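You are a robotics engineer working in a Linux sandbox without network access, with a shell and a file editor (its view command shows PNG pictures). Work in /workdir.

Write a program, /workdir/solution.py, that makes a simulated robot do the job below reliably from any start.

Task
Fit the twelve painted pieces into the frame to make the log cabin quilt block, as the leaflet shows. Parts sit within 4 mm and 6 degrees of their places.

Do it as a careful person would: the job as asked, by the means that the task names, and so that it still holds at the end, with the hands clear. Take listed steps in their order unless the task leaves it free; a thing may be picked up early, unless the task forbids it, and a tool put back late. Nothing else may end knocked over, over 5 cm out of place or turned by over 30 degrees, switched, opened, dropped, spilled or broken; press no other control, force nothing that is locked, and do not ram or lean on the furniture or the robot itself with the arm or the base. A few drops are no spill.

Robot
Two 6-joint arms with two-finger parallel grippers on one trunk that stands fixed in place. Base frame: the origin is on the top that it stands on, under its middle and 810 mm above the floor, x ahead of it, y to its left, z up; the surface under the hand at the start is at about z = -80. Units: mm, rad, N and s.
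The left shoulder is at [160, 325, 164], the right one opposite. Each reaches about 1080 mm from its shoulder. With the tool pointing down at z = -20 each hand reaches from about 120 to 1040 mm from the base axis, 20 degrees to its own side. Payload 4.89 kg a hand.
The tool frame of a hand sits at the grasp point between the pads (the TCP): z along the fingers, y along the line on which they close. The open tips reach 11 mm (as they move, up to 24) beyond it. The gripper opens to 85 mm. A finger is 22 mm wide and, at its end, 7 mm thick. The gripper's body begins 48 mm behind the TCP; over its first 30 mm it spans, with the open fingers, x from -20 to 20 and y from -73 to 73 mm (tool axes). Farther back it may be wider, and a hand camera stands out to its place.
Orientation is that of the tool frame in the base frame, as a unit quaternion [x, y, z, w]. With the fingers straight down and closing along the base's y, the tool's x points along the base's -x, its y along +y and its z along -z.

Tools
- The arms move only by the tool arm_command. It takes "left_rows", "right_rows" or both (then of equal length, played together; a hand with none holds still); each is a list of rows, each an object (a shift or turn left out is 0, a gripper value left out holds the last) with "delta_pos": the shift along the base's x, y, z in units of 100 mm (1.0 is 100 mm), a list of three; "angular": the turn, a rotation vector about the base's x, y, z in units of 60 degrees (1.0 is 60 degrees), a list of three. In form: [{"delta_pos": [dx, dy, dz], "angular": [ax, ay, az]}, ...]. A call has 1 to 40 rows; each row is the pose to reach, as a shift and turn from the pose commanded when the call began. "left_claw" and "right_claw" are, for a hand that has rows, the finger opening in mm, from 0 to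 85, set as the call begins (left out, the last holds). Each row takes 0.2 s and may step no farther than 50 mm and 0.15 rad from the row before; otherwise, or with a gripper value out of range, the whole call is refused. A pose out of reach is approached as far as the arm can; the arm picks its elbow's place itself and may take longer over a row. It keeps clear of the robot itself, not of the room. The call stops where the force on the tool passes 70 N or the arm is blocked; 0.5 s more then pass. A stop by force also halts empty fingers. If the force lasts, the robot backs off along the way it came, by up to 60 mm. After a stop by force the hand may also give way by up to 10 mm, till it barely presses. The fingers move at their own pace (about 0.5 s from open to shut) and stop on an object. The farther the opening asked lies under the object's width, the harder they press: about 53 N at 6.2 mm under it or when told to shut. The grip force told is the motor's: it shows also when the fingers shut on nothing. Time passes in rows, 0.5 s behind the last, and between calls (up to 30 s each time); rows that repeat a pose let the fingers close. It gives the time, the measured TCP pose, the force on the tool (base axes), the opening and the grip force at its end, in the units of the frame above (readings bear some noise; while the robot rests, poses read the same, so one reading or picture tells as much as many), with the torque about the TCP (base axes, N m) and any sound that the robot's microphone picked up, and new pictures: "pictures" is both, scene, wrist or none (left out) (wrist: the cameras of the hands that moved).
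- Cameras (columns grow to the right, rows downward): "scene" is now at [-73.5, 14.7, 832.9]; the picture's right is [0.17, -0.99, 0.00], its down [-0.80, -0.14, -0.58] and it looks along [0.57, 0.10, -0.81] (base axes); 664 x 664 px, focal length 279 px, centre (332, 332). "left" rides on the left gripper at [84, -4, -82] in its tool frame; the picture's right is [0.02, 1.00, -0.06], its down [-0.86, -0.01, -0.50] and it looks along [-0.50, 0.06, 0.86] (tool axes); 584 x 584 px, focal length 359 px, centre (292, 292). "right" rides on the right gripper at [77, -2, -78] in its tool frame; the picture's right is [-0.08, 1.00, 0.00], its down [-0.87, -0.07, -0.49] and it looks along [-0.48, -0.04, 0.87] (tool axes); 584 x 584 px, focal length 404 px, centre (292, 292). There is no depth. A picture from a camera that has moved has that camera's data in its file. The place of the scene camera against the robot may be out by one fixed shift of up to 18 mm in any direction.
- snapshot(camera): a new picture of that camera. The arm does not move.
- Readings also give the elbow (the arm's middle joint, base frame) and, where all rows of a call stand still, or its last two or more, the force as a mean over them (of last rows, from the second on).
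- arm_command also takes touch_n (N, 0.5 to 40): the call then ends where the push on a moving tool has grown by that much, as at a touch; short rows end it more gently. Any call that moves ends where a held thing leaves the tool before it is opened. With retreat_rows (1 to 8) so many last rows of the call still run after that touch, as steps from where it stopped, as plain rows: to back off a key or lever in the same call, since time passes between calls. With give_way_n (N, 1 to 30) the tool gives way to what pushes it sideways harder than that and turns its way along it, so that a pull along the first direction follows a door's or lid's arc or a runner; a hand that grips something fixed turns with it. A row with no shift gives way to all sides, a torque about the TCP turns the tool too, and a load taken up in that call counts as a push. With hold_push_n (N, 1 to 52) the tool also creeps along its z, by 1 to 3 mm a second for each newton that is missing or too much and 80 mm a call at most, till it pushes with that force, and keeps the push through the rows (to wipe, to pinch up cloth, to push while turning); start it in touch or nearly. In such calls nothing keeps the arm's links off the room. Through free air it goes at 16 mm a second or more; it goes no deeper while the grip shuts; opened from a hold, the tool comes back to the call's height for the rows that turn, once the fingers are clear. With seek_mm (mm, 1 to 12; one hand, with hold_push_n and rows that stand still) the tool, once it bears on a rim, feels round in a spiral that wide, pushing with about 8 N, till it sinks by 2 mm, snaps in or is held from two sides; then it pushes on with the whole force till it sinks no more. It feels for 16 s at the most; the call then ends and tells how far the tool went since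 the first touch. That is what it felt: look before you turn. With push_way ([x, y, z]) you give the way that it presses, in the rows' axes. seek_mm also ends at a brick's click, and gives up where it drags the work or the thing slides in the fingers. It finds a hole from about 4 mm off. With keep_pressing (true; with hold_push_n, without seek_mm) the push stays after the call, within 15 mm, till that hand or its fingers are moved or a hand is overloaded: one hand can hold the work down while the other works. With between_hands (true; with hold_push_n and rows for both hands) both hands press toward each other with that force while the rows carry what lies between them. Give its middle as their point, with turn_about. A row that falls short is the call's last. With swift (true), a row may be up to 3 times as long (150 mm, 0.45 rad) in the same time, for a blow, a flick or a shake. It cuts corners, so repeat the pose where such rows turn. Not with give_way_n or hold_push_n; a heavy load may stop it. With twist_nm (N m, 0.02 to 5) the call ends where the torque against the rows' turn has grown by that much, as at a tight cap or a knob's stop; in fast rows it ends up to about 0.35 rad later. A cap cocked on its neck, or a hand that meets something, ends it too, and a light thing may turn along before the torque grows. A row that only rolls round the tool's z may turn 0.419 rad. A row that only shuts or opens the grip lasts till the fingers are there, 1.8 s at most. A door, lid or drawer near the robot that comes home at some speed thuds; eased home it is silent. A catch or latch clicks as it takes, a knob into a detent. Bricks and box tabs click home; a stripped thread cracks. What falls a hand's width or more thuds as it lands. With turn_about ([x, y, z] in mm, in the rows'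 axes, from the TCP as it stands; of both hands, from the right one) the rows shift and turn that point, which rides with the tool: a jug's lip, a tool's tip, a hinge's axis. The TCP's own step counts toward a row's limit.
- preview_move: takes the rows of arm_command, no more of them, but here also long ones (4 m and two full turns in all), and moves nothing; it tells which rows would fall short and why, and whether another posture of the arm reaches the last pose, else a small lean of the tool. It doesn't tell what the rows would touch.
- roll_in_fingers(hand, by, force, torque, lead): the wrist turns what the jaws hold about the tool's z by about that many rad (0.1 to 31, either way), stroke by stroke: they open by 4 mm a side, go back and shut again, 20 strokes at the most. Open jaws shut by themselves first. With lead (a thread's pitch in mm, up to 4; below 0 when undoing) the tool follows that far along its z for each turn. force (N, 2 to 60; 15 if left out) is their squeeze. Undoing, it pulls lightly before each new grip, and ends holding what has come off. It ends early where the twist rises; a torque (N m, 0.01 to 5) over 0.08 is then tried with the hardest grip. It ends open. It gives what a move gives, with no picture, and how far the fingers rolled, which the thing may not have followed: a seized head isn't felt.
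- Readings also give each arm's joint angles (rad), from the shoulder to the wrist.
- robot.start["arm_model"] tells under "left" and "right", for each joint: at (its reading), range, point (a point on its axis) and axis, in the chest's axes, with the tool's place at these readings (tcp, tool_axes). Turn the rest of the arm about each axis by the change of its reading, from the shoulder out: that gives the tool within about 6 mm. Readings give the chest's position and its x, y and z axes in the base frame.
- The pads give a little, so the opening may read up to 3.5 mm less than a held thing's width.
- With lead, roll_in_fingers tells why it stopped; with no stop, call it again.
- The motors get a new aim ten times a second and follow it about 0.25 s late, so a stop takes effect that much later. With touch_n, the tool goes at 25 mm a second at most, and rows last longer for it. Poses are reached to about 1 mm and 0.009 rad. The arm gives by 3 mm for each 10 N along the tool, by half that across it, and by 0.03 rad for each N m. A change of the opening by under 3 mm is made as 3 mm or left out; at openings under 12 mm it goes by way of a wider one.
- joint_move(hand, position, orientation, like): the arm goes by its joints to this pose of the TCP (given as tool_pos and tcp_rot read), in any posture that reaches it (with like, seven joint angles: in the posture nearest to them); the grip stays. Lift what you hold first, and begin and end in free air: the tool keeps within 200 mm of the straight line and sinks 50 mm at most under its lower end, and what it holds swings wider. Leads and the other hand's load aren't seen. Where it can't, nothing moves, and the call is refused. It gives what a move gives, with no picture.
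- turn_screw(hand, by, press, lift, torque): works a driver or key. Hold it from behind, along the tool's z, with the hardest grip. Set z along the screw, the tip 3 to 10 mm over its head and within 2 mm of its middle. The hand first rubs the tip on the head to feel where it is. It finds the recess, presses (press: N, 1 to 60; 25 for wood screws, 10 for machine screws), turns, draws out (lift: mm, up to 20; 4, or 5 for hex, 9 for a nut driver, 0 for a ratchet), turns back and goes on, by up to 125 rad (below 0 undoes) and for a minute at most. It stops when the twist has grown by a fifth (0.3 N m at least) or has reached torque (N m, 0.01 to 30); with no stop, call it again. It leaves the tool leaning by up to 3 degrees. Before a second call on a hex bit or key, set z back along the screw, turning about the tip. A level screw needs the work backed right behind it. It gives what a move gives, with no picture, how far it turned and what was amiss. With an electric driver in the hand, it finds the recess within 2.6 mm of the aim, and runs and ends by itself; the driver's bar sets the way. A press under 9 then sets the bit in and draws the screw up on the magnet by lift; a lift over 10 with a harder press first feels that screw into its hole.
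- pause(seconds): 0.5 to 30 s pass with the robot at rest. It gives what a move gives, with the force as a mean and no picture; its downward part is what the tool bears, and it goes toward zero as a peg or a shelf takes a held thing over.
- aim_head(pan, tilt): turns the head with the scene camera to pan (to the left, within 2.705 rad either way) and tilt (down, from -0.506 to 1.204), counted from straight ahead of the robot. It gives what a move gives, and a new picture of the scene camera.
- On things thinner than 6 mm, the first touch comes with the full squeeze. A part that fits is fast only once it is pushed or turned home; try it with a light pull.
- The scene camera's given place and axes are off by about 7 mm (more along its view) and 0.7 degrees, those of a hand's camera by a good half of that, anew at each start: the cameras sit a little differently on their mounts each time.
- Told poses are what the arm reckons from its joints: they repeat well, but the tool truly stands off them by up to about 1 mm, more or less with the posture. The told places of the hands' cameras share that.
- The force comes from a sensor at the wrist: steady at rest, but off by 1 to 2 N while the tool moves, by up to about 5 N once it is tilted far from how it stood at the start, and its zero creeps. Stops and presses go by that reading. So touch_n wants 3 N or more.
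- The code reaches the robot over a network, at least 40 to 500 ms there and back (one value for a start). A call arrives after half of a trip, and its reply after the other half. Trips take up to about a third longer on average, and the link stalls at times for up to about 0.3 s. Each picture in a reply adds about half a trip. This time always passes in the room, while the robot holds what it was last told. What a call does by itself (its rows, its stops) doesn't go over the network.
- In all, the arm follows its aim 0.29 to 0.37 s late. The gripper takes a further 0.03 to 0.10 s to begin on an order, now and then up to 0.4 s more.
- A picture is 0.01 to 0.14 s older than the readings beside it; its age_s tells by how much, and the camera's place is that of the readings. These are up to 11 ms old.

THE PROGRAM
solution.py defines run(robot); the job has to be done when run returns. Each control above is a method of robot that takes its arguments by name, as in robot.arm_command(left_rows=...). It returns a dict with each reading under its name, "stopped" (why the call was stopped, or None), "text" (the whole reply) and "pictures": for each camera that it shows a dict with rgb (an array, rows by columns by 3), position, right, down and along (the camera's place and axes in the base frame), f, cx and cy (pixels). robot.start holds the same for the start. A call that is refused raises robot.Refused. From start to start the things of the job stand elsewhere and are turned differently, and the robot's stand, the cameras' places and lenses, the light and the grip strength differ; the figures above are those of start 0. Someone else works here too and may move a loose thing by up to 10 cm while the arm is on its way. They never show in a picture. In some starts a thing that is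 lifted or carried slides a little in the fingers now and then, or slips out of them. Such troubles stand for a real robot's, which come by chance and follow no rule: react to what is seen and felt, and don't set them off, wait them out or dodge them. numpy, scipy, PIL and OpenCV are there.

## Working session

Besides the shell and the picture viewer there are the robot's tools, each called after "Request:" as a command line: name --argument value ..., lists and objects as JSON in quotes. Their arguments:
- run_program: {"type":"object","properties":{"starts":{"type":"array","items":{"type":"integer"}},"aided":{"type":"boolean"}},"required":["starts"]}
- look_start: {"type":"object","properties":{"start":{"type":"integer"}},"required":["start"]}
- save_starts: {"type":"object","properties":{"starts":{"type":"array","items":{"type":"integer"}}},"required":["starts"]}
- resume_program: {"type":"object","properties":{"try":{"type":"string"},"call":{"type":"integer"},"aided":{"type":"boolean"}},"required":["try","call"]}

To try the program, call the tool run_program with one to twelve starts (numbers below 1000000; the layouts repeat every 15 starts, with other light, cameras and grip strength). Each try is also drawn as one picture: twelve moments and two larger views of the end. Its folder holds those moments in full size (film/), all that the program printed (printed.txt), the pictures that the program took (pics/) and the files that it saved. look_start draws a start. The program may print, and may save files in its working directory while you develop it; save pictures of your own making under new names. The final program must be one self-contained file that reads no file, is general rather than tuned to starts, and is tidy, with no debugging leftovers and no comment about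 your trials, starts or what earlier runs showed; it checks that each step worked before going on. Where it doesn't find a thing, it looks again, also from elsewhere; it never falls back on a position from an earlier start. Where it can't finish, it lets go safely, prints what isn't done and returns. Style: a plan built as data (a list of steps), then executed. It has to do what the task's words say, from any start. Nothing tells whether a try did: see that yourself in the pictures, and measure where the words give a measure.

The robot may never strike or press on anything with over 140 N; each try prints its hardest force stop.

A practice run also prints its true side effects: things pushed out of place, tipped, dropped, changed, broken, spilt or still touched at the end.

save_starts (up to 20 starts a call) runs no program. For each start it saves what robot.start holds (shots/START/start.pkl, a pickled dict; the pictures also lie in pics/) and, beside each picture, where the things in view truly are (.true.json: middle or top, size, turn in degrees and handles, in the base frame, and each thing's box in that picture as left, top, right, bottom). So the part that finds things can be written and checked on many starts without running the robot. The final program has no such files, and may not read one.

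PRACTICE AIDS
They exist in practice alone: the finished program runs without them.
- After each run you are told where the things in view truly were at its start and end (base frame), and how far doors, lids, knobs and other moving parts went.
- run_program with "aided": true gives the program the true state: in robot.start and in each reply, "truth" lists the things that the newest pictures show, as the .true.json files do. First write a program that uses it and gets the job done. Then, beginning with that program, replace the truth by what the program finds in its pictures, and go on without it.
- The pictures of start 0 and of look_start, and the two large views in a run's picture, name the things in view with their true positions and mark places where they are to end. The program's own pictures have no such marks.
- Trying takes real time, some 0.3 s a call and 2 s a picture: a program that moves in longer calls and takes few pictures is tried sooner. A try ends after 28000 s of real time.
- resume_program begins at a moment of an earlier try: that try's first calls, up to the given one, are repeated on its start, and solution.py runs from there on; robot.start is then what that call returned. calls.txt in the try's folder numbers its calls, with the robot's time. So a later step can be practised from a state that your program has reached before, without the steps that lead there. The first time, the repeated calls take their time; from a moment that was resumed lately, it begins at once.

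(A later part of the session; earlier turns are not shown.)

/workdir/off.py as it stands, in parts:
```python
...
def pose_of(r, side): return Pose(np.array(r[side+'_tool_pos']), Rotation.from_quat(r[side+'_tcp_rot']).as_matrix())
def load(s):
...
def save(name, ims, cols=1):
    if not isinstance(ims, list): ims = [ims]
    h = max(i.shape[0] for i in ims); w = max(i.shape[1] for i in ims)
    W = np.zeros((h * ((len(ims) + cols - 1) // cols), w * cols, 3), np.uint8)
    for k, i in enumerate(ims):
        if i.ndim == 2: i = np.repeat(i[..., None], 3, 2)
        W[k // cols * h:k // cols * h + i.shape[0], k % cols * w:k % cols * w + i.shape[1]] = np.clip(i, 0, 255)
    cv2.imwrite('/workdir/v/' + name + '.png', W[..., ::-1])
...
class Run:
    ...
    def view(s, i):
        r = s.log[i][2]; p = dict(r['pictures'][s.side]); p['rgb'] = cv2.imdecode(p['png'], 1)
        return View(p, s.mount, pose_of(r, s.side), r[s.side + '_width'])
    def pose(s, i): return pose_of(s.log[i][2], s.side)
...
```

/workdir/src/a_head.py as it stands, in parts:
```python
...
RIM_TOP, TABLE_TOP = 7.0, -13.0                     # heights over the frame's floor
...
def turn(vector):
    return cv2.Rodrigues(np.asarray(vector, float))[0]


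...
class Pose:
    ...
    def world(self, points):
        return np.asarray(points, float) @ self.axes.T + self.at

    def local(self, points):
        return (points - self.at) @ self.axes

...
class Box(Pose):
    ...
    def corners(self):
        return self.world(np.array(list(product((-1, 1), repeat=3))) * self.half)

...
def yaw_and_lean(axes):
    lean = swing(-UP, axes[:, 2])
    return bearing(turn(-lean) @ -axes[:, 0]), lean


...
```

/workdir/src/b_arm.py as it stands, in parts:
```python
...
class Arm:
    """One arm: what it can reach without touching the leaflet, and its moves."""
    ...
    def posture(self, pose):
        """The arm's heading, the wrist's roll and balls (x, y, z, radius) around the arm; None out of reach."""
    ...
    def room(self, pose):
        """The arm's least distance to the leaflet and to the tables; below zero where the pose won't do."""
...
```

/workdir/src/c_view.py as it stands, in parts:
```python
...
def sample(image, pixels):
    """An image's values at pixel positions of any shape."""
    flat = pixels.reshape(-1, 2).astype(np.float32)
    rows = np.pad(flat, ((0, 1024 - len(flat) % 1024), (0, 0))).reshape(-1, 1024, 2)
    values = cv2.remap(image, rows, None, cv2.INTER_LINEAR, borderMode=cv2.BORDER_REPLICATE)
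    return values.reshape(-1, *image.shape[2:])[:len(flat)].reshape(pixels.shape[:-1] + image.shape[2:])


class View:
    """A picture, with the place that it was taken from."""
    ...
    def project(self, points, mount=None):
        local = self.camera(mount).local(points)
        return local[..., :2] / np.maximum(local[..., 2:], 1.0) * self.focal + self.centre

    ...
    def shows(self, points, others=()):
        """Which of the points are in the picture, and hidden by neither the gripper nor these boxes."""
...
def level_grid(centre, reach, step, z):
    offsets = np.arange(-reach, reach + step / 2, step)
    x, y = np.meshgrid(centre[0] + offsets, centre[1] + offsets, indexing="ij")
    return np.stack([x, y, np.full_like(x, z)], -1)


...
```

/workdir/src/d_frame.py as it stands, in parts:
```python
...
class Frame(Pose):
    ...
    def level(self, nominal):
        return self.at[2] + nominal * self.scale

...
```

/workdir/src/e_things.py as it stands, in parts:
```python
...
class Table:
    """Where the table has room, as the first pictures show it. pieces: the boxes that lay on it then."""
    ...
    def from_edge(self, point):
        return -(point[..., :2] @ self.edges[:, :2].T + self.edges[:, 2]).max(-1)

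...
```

View /workdir/v/a.png

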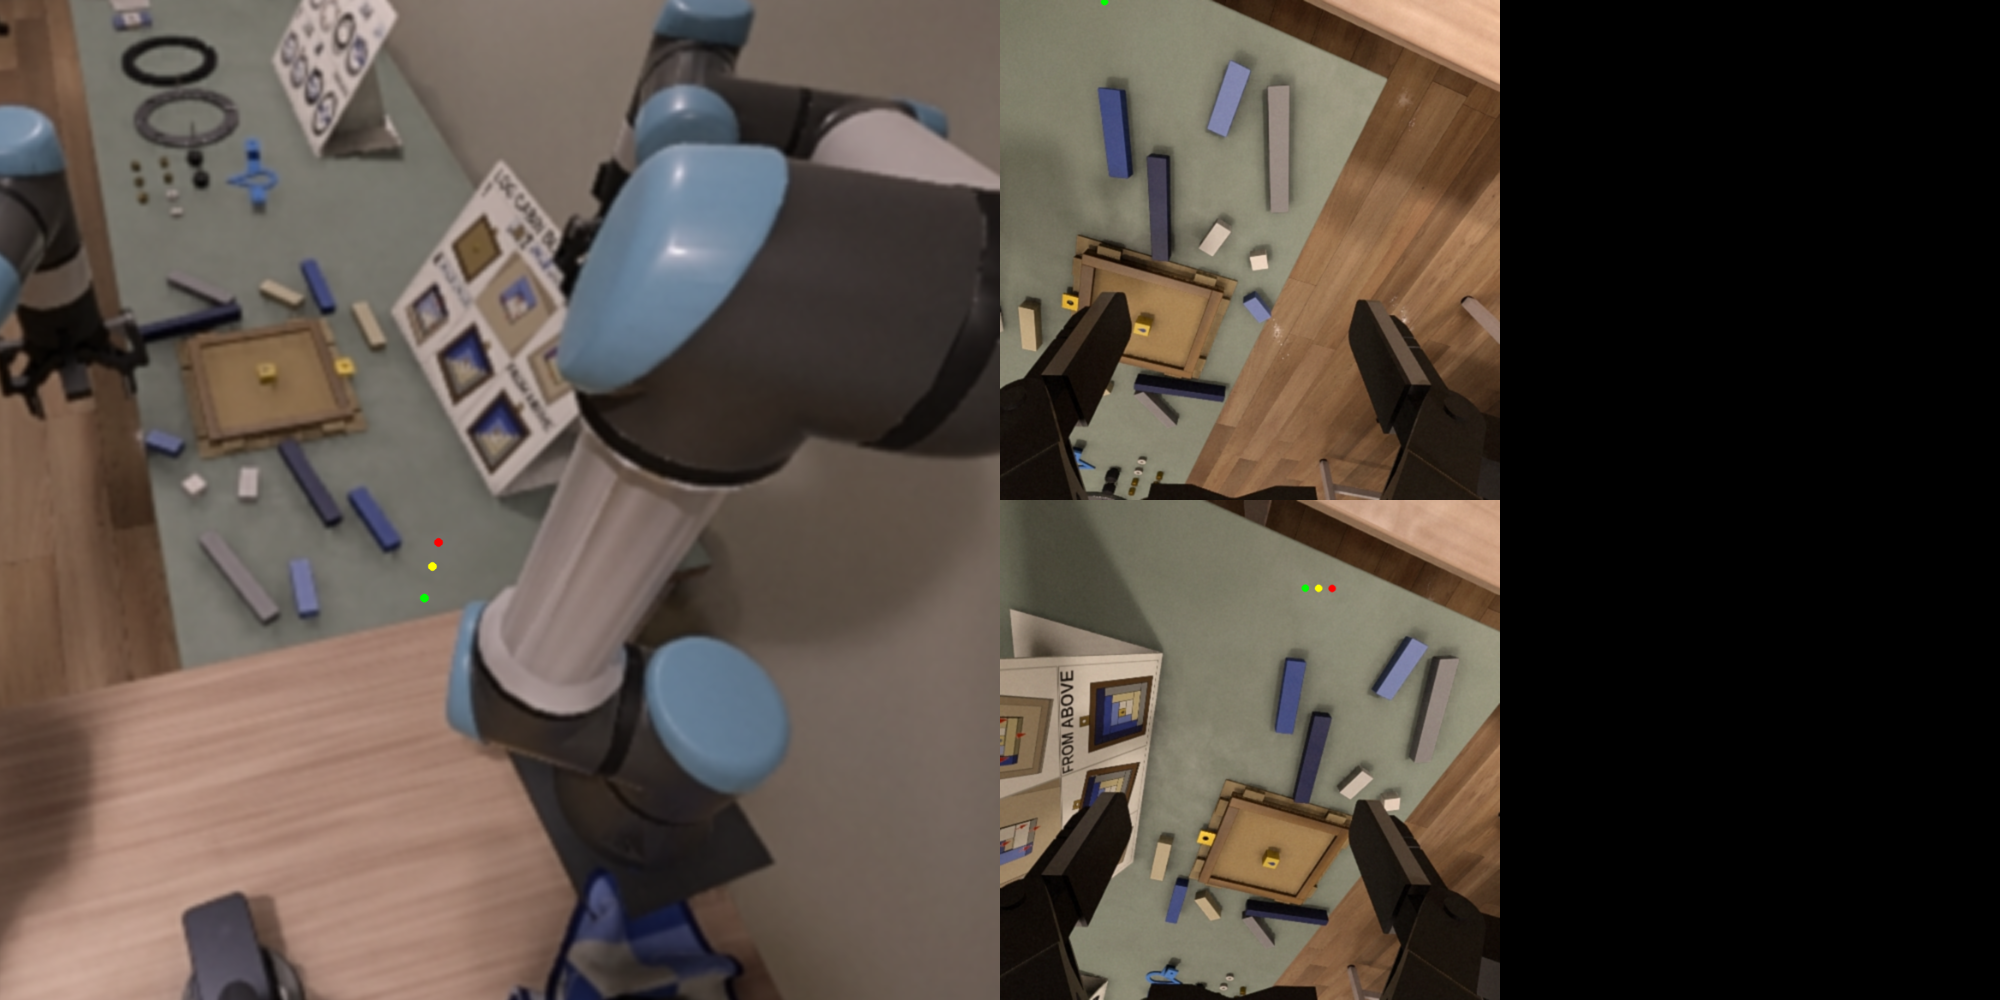

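```bash
cd /workdir && python3 - <<'E'
from off import *
for d,ii in (('019_start35',(199,200,201)),('019_start42',(169,170,171)),('021_start50',(194,204,324))):
    R=Run(d)
    class Rb: start=R.log[0][2]
    a=Arm(Rb,R.side); a.leaflet=R.leaflet
    for i in ii:
        p=R.pose(i); B=a.posture(p)[2]
        dist=np.hypot(np.maximum(B[:,0]-285,0),np.maximum(B[:,2],0))-B[:,3]; j=dist.argmin()
        print(d,i,round(a.room(p)),j,B[j].round(),dist[j].round(),[l for l in R.log[i][2]['text'].splitlines() if 'leant' in l], yaw_and_lean(p.axes)[1])
ims=[]
for s in (0,1,2,5,13,14,20,29):
    v=View(pickle.load(open(f'shots/{s}/start.pkl','rb'))['pictures']['scene'])
    x,y=np.meshgrid(np.arange(500,-100,-2.),np.arange(800,-800,-2.),indexing='ij')
    im=np.clip(sample(v.rgb,v.project(np.stack([x,y,0*x],-1)))*1.3,0,255).astype(np.uint8)
    for xx in (300,200): im[(500-xx)//2,::4]=(255,0,0)
    ims.append(im)
save('a',ims,2)
E
```

```text
019_start35 199 161 28 [ 300. -234.   57.   50.] 9.0 [] [ 0.11 -0.84  0.  ]
019_start35 200 120 28 [ 299. -233.   37.   50.] -10.0 ['the right forearm leant on something, up to 36 N'] [ 0.11 -0.85  0.  ]
019_start35 201 121 28 [ 299. -233.   37.   50.] -10.0 ['the right forearm leant on something, up to 12 N'] [ 0.11 -0.85  0.  ]
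019_start42 169 73 28 [ 290. -434.   83.   50.] 33.0 [] [ 0.23 -0.82  0.  ]
019_start42 170 6 28 [ 290. -433.   52.   50.] 2.0 ['the right forearm leant on something, up to 78 N'] [ 0.23 -0.82  0.  ]
019_start42 171 8 28 [ 290. -434.   53.   50.] 3.0 ['the right forearm leant on something, up to 58 N'] [ 0.23 -0.82  0.  ]
021_start50 194 107 28 [ 318. -218.   34.   50.] -3.0 ['the right forearm leant on something, up to 53 N'] [ 0.03 -0.85  0.  ]
021_start50 204 107 28 [ 318. -223.   33.   50.] -3.0 ['the right forearm leant on something, up to 56 N'] [ 0.06 -0.85  0.  ]
021_start50 324 138 28 [ 325. -225.   44.   50.] 9.0 ['the right forearm leant on something, up to 121 N'] [ 0.06 -0.85  0.  ]
```

View /workdir/v/a.png

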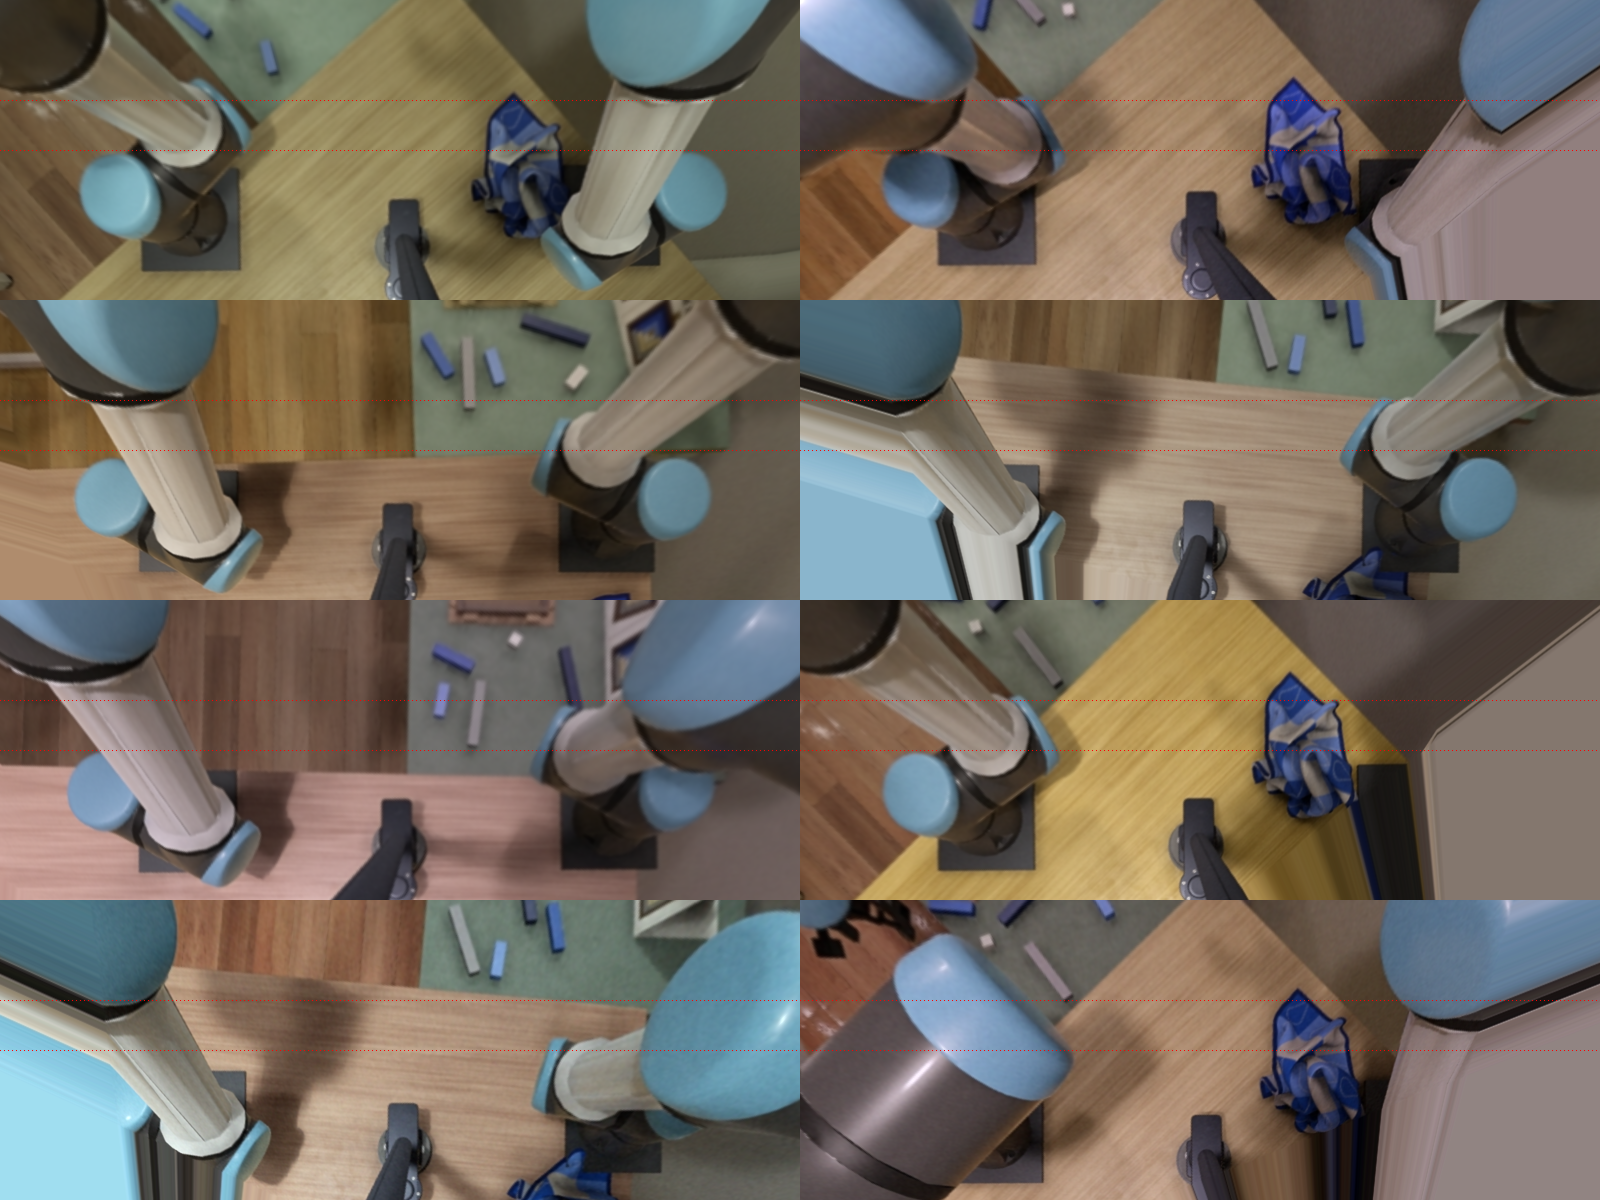

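```bash
cd /workdir && cat > t50.py <<'E'
from off import *
ims=[]
for d in ['021_start45','021_start46','021_start47','021_start48','021_start49','021_start50','021_start51','021_start52','021_start53','021_start54','021_start55','019_start41','019_start42','020_start43','019_start44']:
    R=Run(d); V=[R.view(p) for p in R.pics[2:9]]; f=R.frame
    grid = level_grid(f.at, 560, 8, f.level(TABLE_TOP))
    T=Table(f,V,R.tint,[]); l=f.local(grid[T.from_edge(grid)>-.1])
    class Rb: start=R.log[0][2]
    a=Arm(Rb,R.side)
    B=[a.posture(R.pose(i)) for i in range(3,len(R.log))]; B=np.array([b[2] for b in B if b])
    north=(f.local(B[:,11:,:3])[...,1]+B[:,11:,3]).max()
    print(d,'table x',l[:,0].min().round(),l[:,0].max().round(),'y',l[:,1].min().round(),l[:,1].max().round(),'leaflet',f.local(R.leaflet.corners())[[3,7],1].round(),'base',f.local(a.base)[:2].round(),'arm north',north.round())
    x,y=np.meshgrid(np.arange(-600,700,3.),np.arange(600,-300,-3.)); P=f.world(np.stack([x,y,0*x+TABLE_TOP],-1))
    S=View(R.log[0][2]['pictures']['scene']); im=sample(S.rgb,S.project(P))*.8
    for v in V:
        m=v.shows(P); im[m]=sample(v.rgb,v.project(P))[m]
    im=np.clip(im*1.3,0,255); im[np.abs(T.from_edge(P))<2]=(255,0,0); ims.append(im.astype(np.uint8))
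save('a',ims,4)
E
python3 t50.py
```

```text
Traceback (most recent call last):
  File "/workdir/t50.py", line 9, in <module>
    B=[a.posture(R.pose(i)) for i in range(3,len(R.log))]; B=np.array([b[2] for b in B if b])
                 ~~~~~~^^^
  File "/workdir/off.py", line 73, in pose
    def pose(s, i): return pose_of(s.log[i][2], s.side)
                           ~~~~~~~^^^^^^^^^^^^^^^^^^^^^
  File "/workdir/off.py", line 7, in pose_of
    def pose_of(r, side): return Pose(np.array(r[side+'_tool_pos']), Rotation.from_quat(r[side+'_tcp_rot']).as_matrix())
                                               ~^^^^^^^^^^^^^^^^^^
KeyError: 'left_tool_pos'
```

View /workdir/v/a.png

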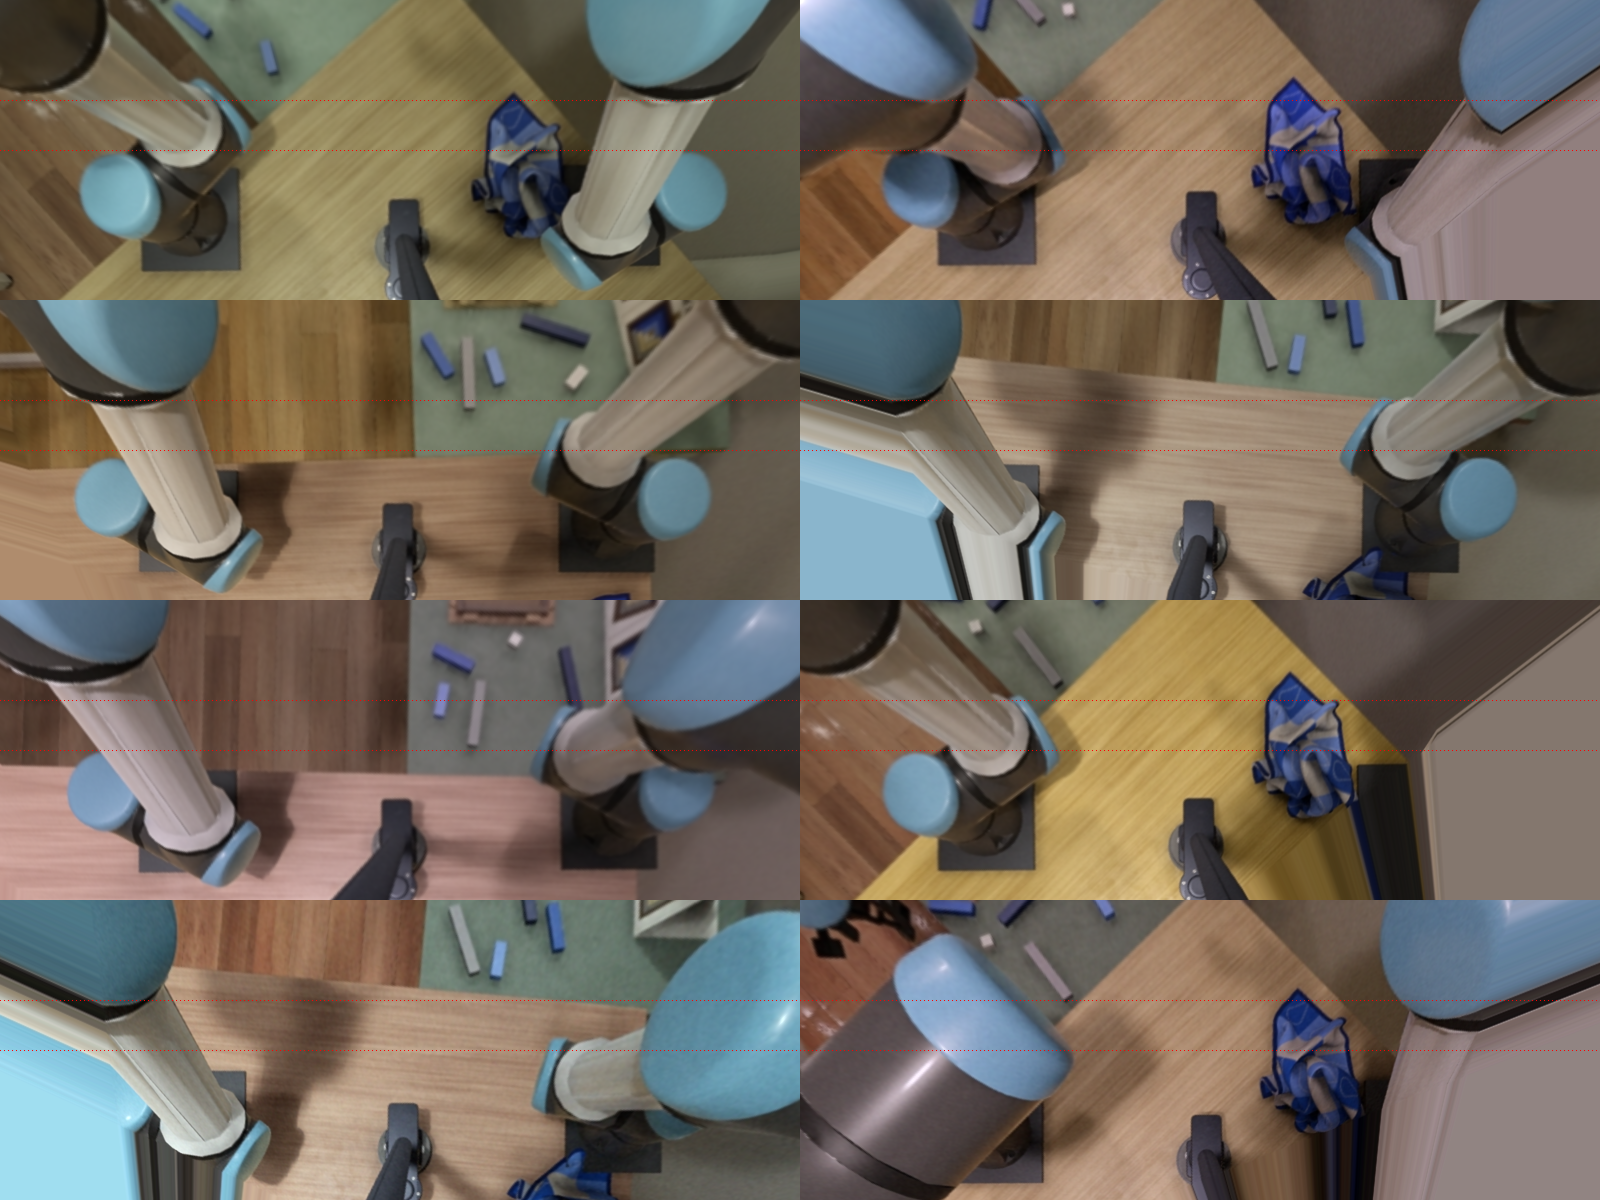

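```bash
cd /workdir && sed -i 's/range(3,len(R.log))/range(3,len(R.log)-1)/' t50.py && python3 t50.py
```

```text
021_start45 table x -696.0 448.0 y -198.0 473.0 leaflet [364. 431.] base [ 525. -427.] arm north 295.0
021_start46 table x -701.0 448.0 y -197.0 495.0 leaflet [434. 381.] base [ 553. -413.] arm north 283.0
021_start47 table x -567.0 448.0 y -198.0 501.0 leaflet [358. 435.] base [613. 181.] arm north 417.0
021_start48 table x -563.0 448.0 y -197.0 497.0 leaflet [341. 419.] base [691. 156.] arm north 404.0
021_start49 table x -571.0 448.0 y -199.0 426.0 leaflet [318. 422.] base [668. 169.] arm north 392.0
021_start50 table x -603.0 448.0 y -197.0 503.0 leaflet [380. 404.] base [706. 220.] arm north 484.0
021_start51 table x -588.0 449.0 y -198.0 503.0 leaflet [409. 445.] base [669. 208.] arm north 489.0
021_start52 table x -576.0 449.0 y -198.0 501.0 leaflet [436. 333.] base [719. 162.] arm north 482.0
021_start53 table x -574.0 448.0 y -196.0 500.0 leaflet [356. 398.] base [711.  91.] arm north 395.0
021_start54 table x -597.0 448.0 y -197.0 459.0 leaflet [396. 387.] base [669. 163.] arm north 404.0
021_start55 table x -567.0 448.0 y -197.0 499.0 leaflet [402. 402.] base [677. 211.] arm north 418.0
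019_start41 table x -572.0 449.0 y -197.0 482.0 leaflet [412. 393.] base [688. 201.] arm north 425.0
019_start42 table x -596.0 447.0 y -197.0 503.0 leaflet [369. 378.] base [679. 126.] arm north 375.0
020_start43 table x -566.0 448.0 y -197.0 497.0 leaflet [386. 395.] base [551. 209.] arm north 463.0
019_start44 table x -712.0 449.0 y -198.0 498.0 leaflet [400. 427.] base [ 542. -417.] arm north 278.0
```

View /workdir/v/a.png

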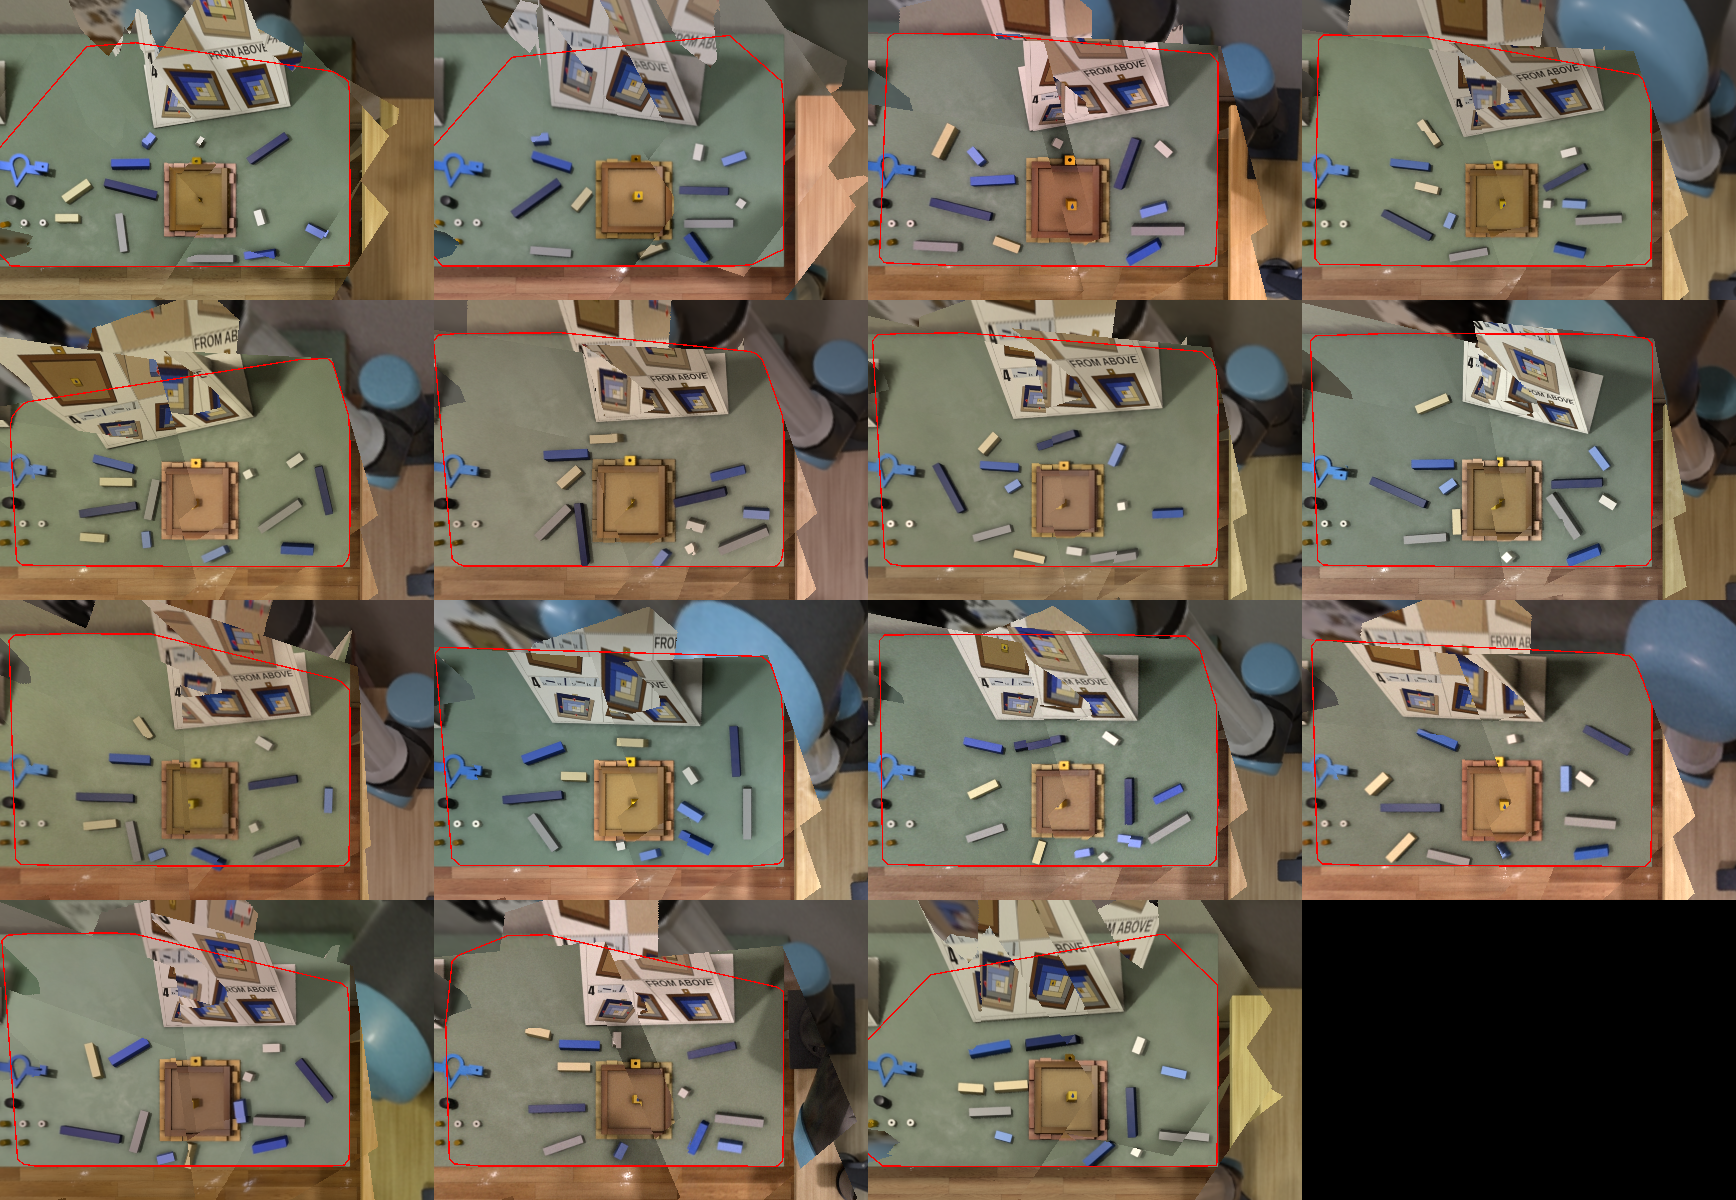

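```bash
cd /workdir && cat > t51.py <<'E'
from off import *
for d in sorted(os.path.basename(d) for g in sys.argv[1:] for d in glob.glob(f'runs/{g}*')):
    R=Run(d); f=R.frame
    class Rb: start=R.log[0][2]
    out=[]
    for side in ('left','right'):
        a=Arm(Rb,side); last=None
        for i in range(len(R.log)-1):
            p0=pose_of(R.log[max(i-1,0)][2],side); rows=R.log[i][1].get(side+'_rows',[])
            ps=[Pose(p0.at+100*np.array(r['delta_pos']),turn(np.array(r['angular'])*np.pi/3)@p0.axes) for r in rows] or ([p0] if i==0 else [])
            B=[b[2] for b in map(a.posture,ps) if b]
            if not B: continue
            B=np.array(B); l=f.local(B[...,:3]); n=l[...,1]+B[...,3]
            st=np.hypot(np.maximum(465-l[...,0],0),np.maximum(B[...,2],0))-B[...,3]
            if n.max()>455: out.append(f'{side[0]}{i}:N{n.max():.0f}/{n.max(0).argmax()}')
            if st.min()<30: out.append(f'{side[0]}{i}:S{st.min():.0f}/{st.min(0).argmin()}')
    if out: print(d,*out[:12])
E
python3 t51.py 019 020 021
```

```text
019_start30 l66:S28/46 l67:S27/46 l68:S29/46
019_start35 r66:S21/46 r67:S21/46 r68:S24/46 r199:S5/28 r200:S-28/28 r201:S-13/28 r202:S-9/28
019_start37 r110:N481/23 r111:N470/23
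019_start42 r170:S1/28 r171:S4/28 r172:S8/28
019_start44 l226:S26/46 l227:S25/46 l228:S27/46
020_start32 r316:N473/23 r317:N469/23 r338:N466/23 r339:N459/23 r358:N488/23 r359:N479/23
020_start34 r176:S24/41 r177:S25/41 r178:S25/41
020_start38 r64:S30/41 r65:S10/41 r66:S10/41 r67:S11/41
020_start43 r0:N463/23 r2:N463/23
021_start45 l72:S28/46 l73:S28/46 l74:S30/46 l146:S19/28 l147:S-5/28 l148:S-3/28 l149:S-3/28
021_start49 r176:S24/41 r177:S24/41 r178:S26/41
021_start50 r0:N484/23 r2:N484/23 r4:N475/23 r66:S21/46 r67:S21/46 r68:S24/46 r193:S6/28 r194:S-28/28 r195:S-16/28 r196:S-12/28 r203:S6/28 r204:S-30/28
021_start51 r0:N489/23 r2:N489/23 r4:N480/23
021_start52 r92:N482/23 r93:N470/23
021_start53 r64:S29/41 r65:S9/41 r66:S9/41 r67:S10/41
```

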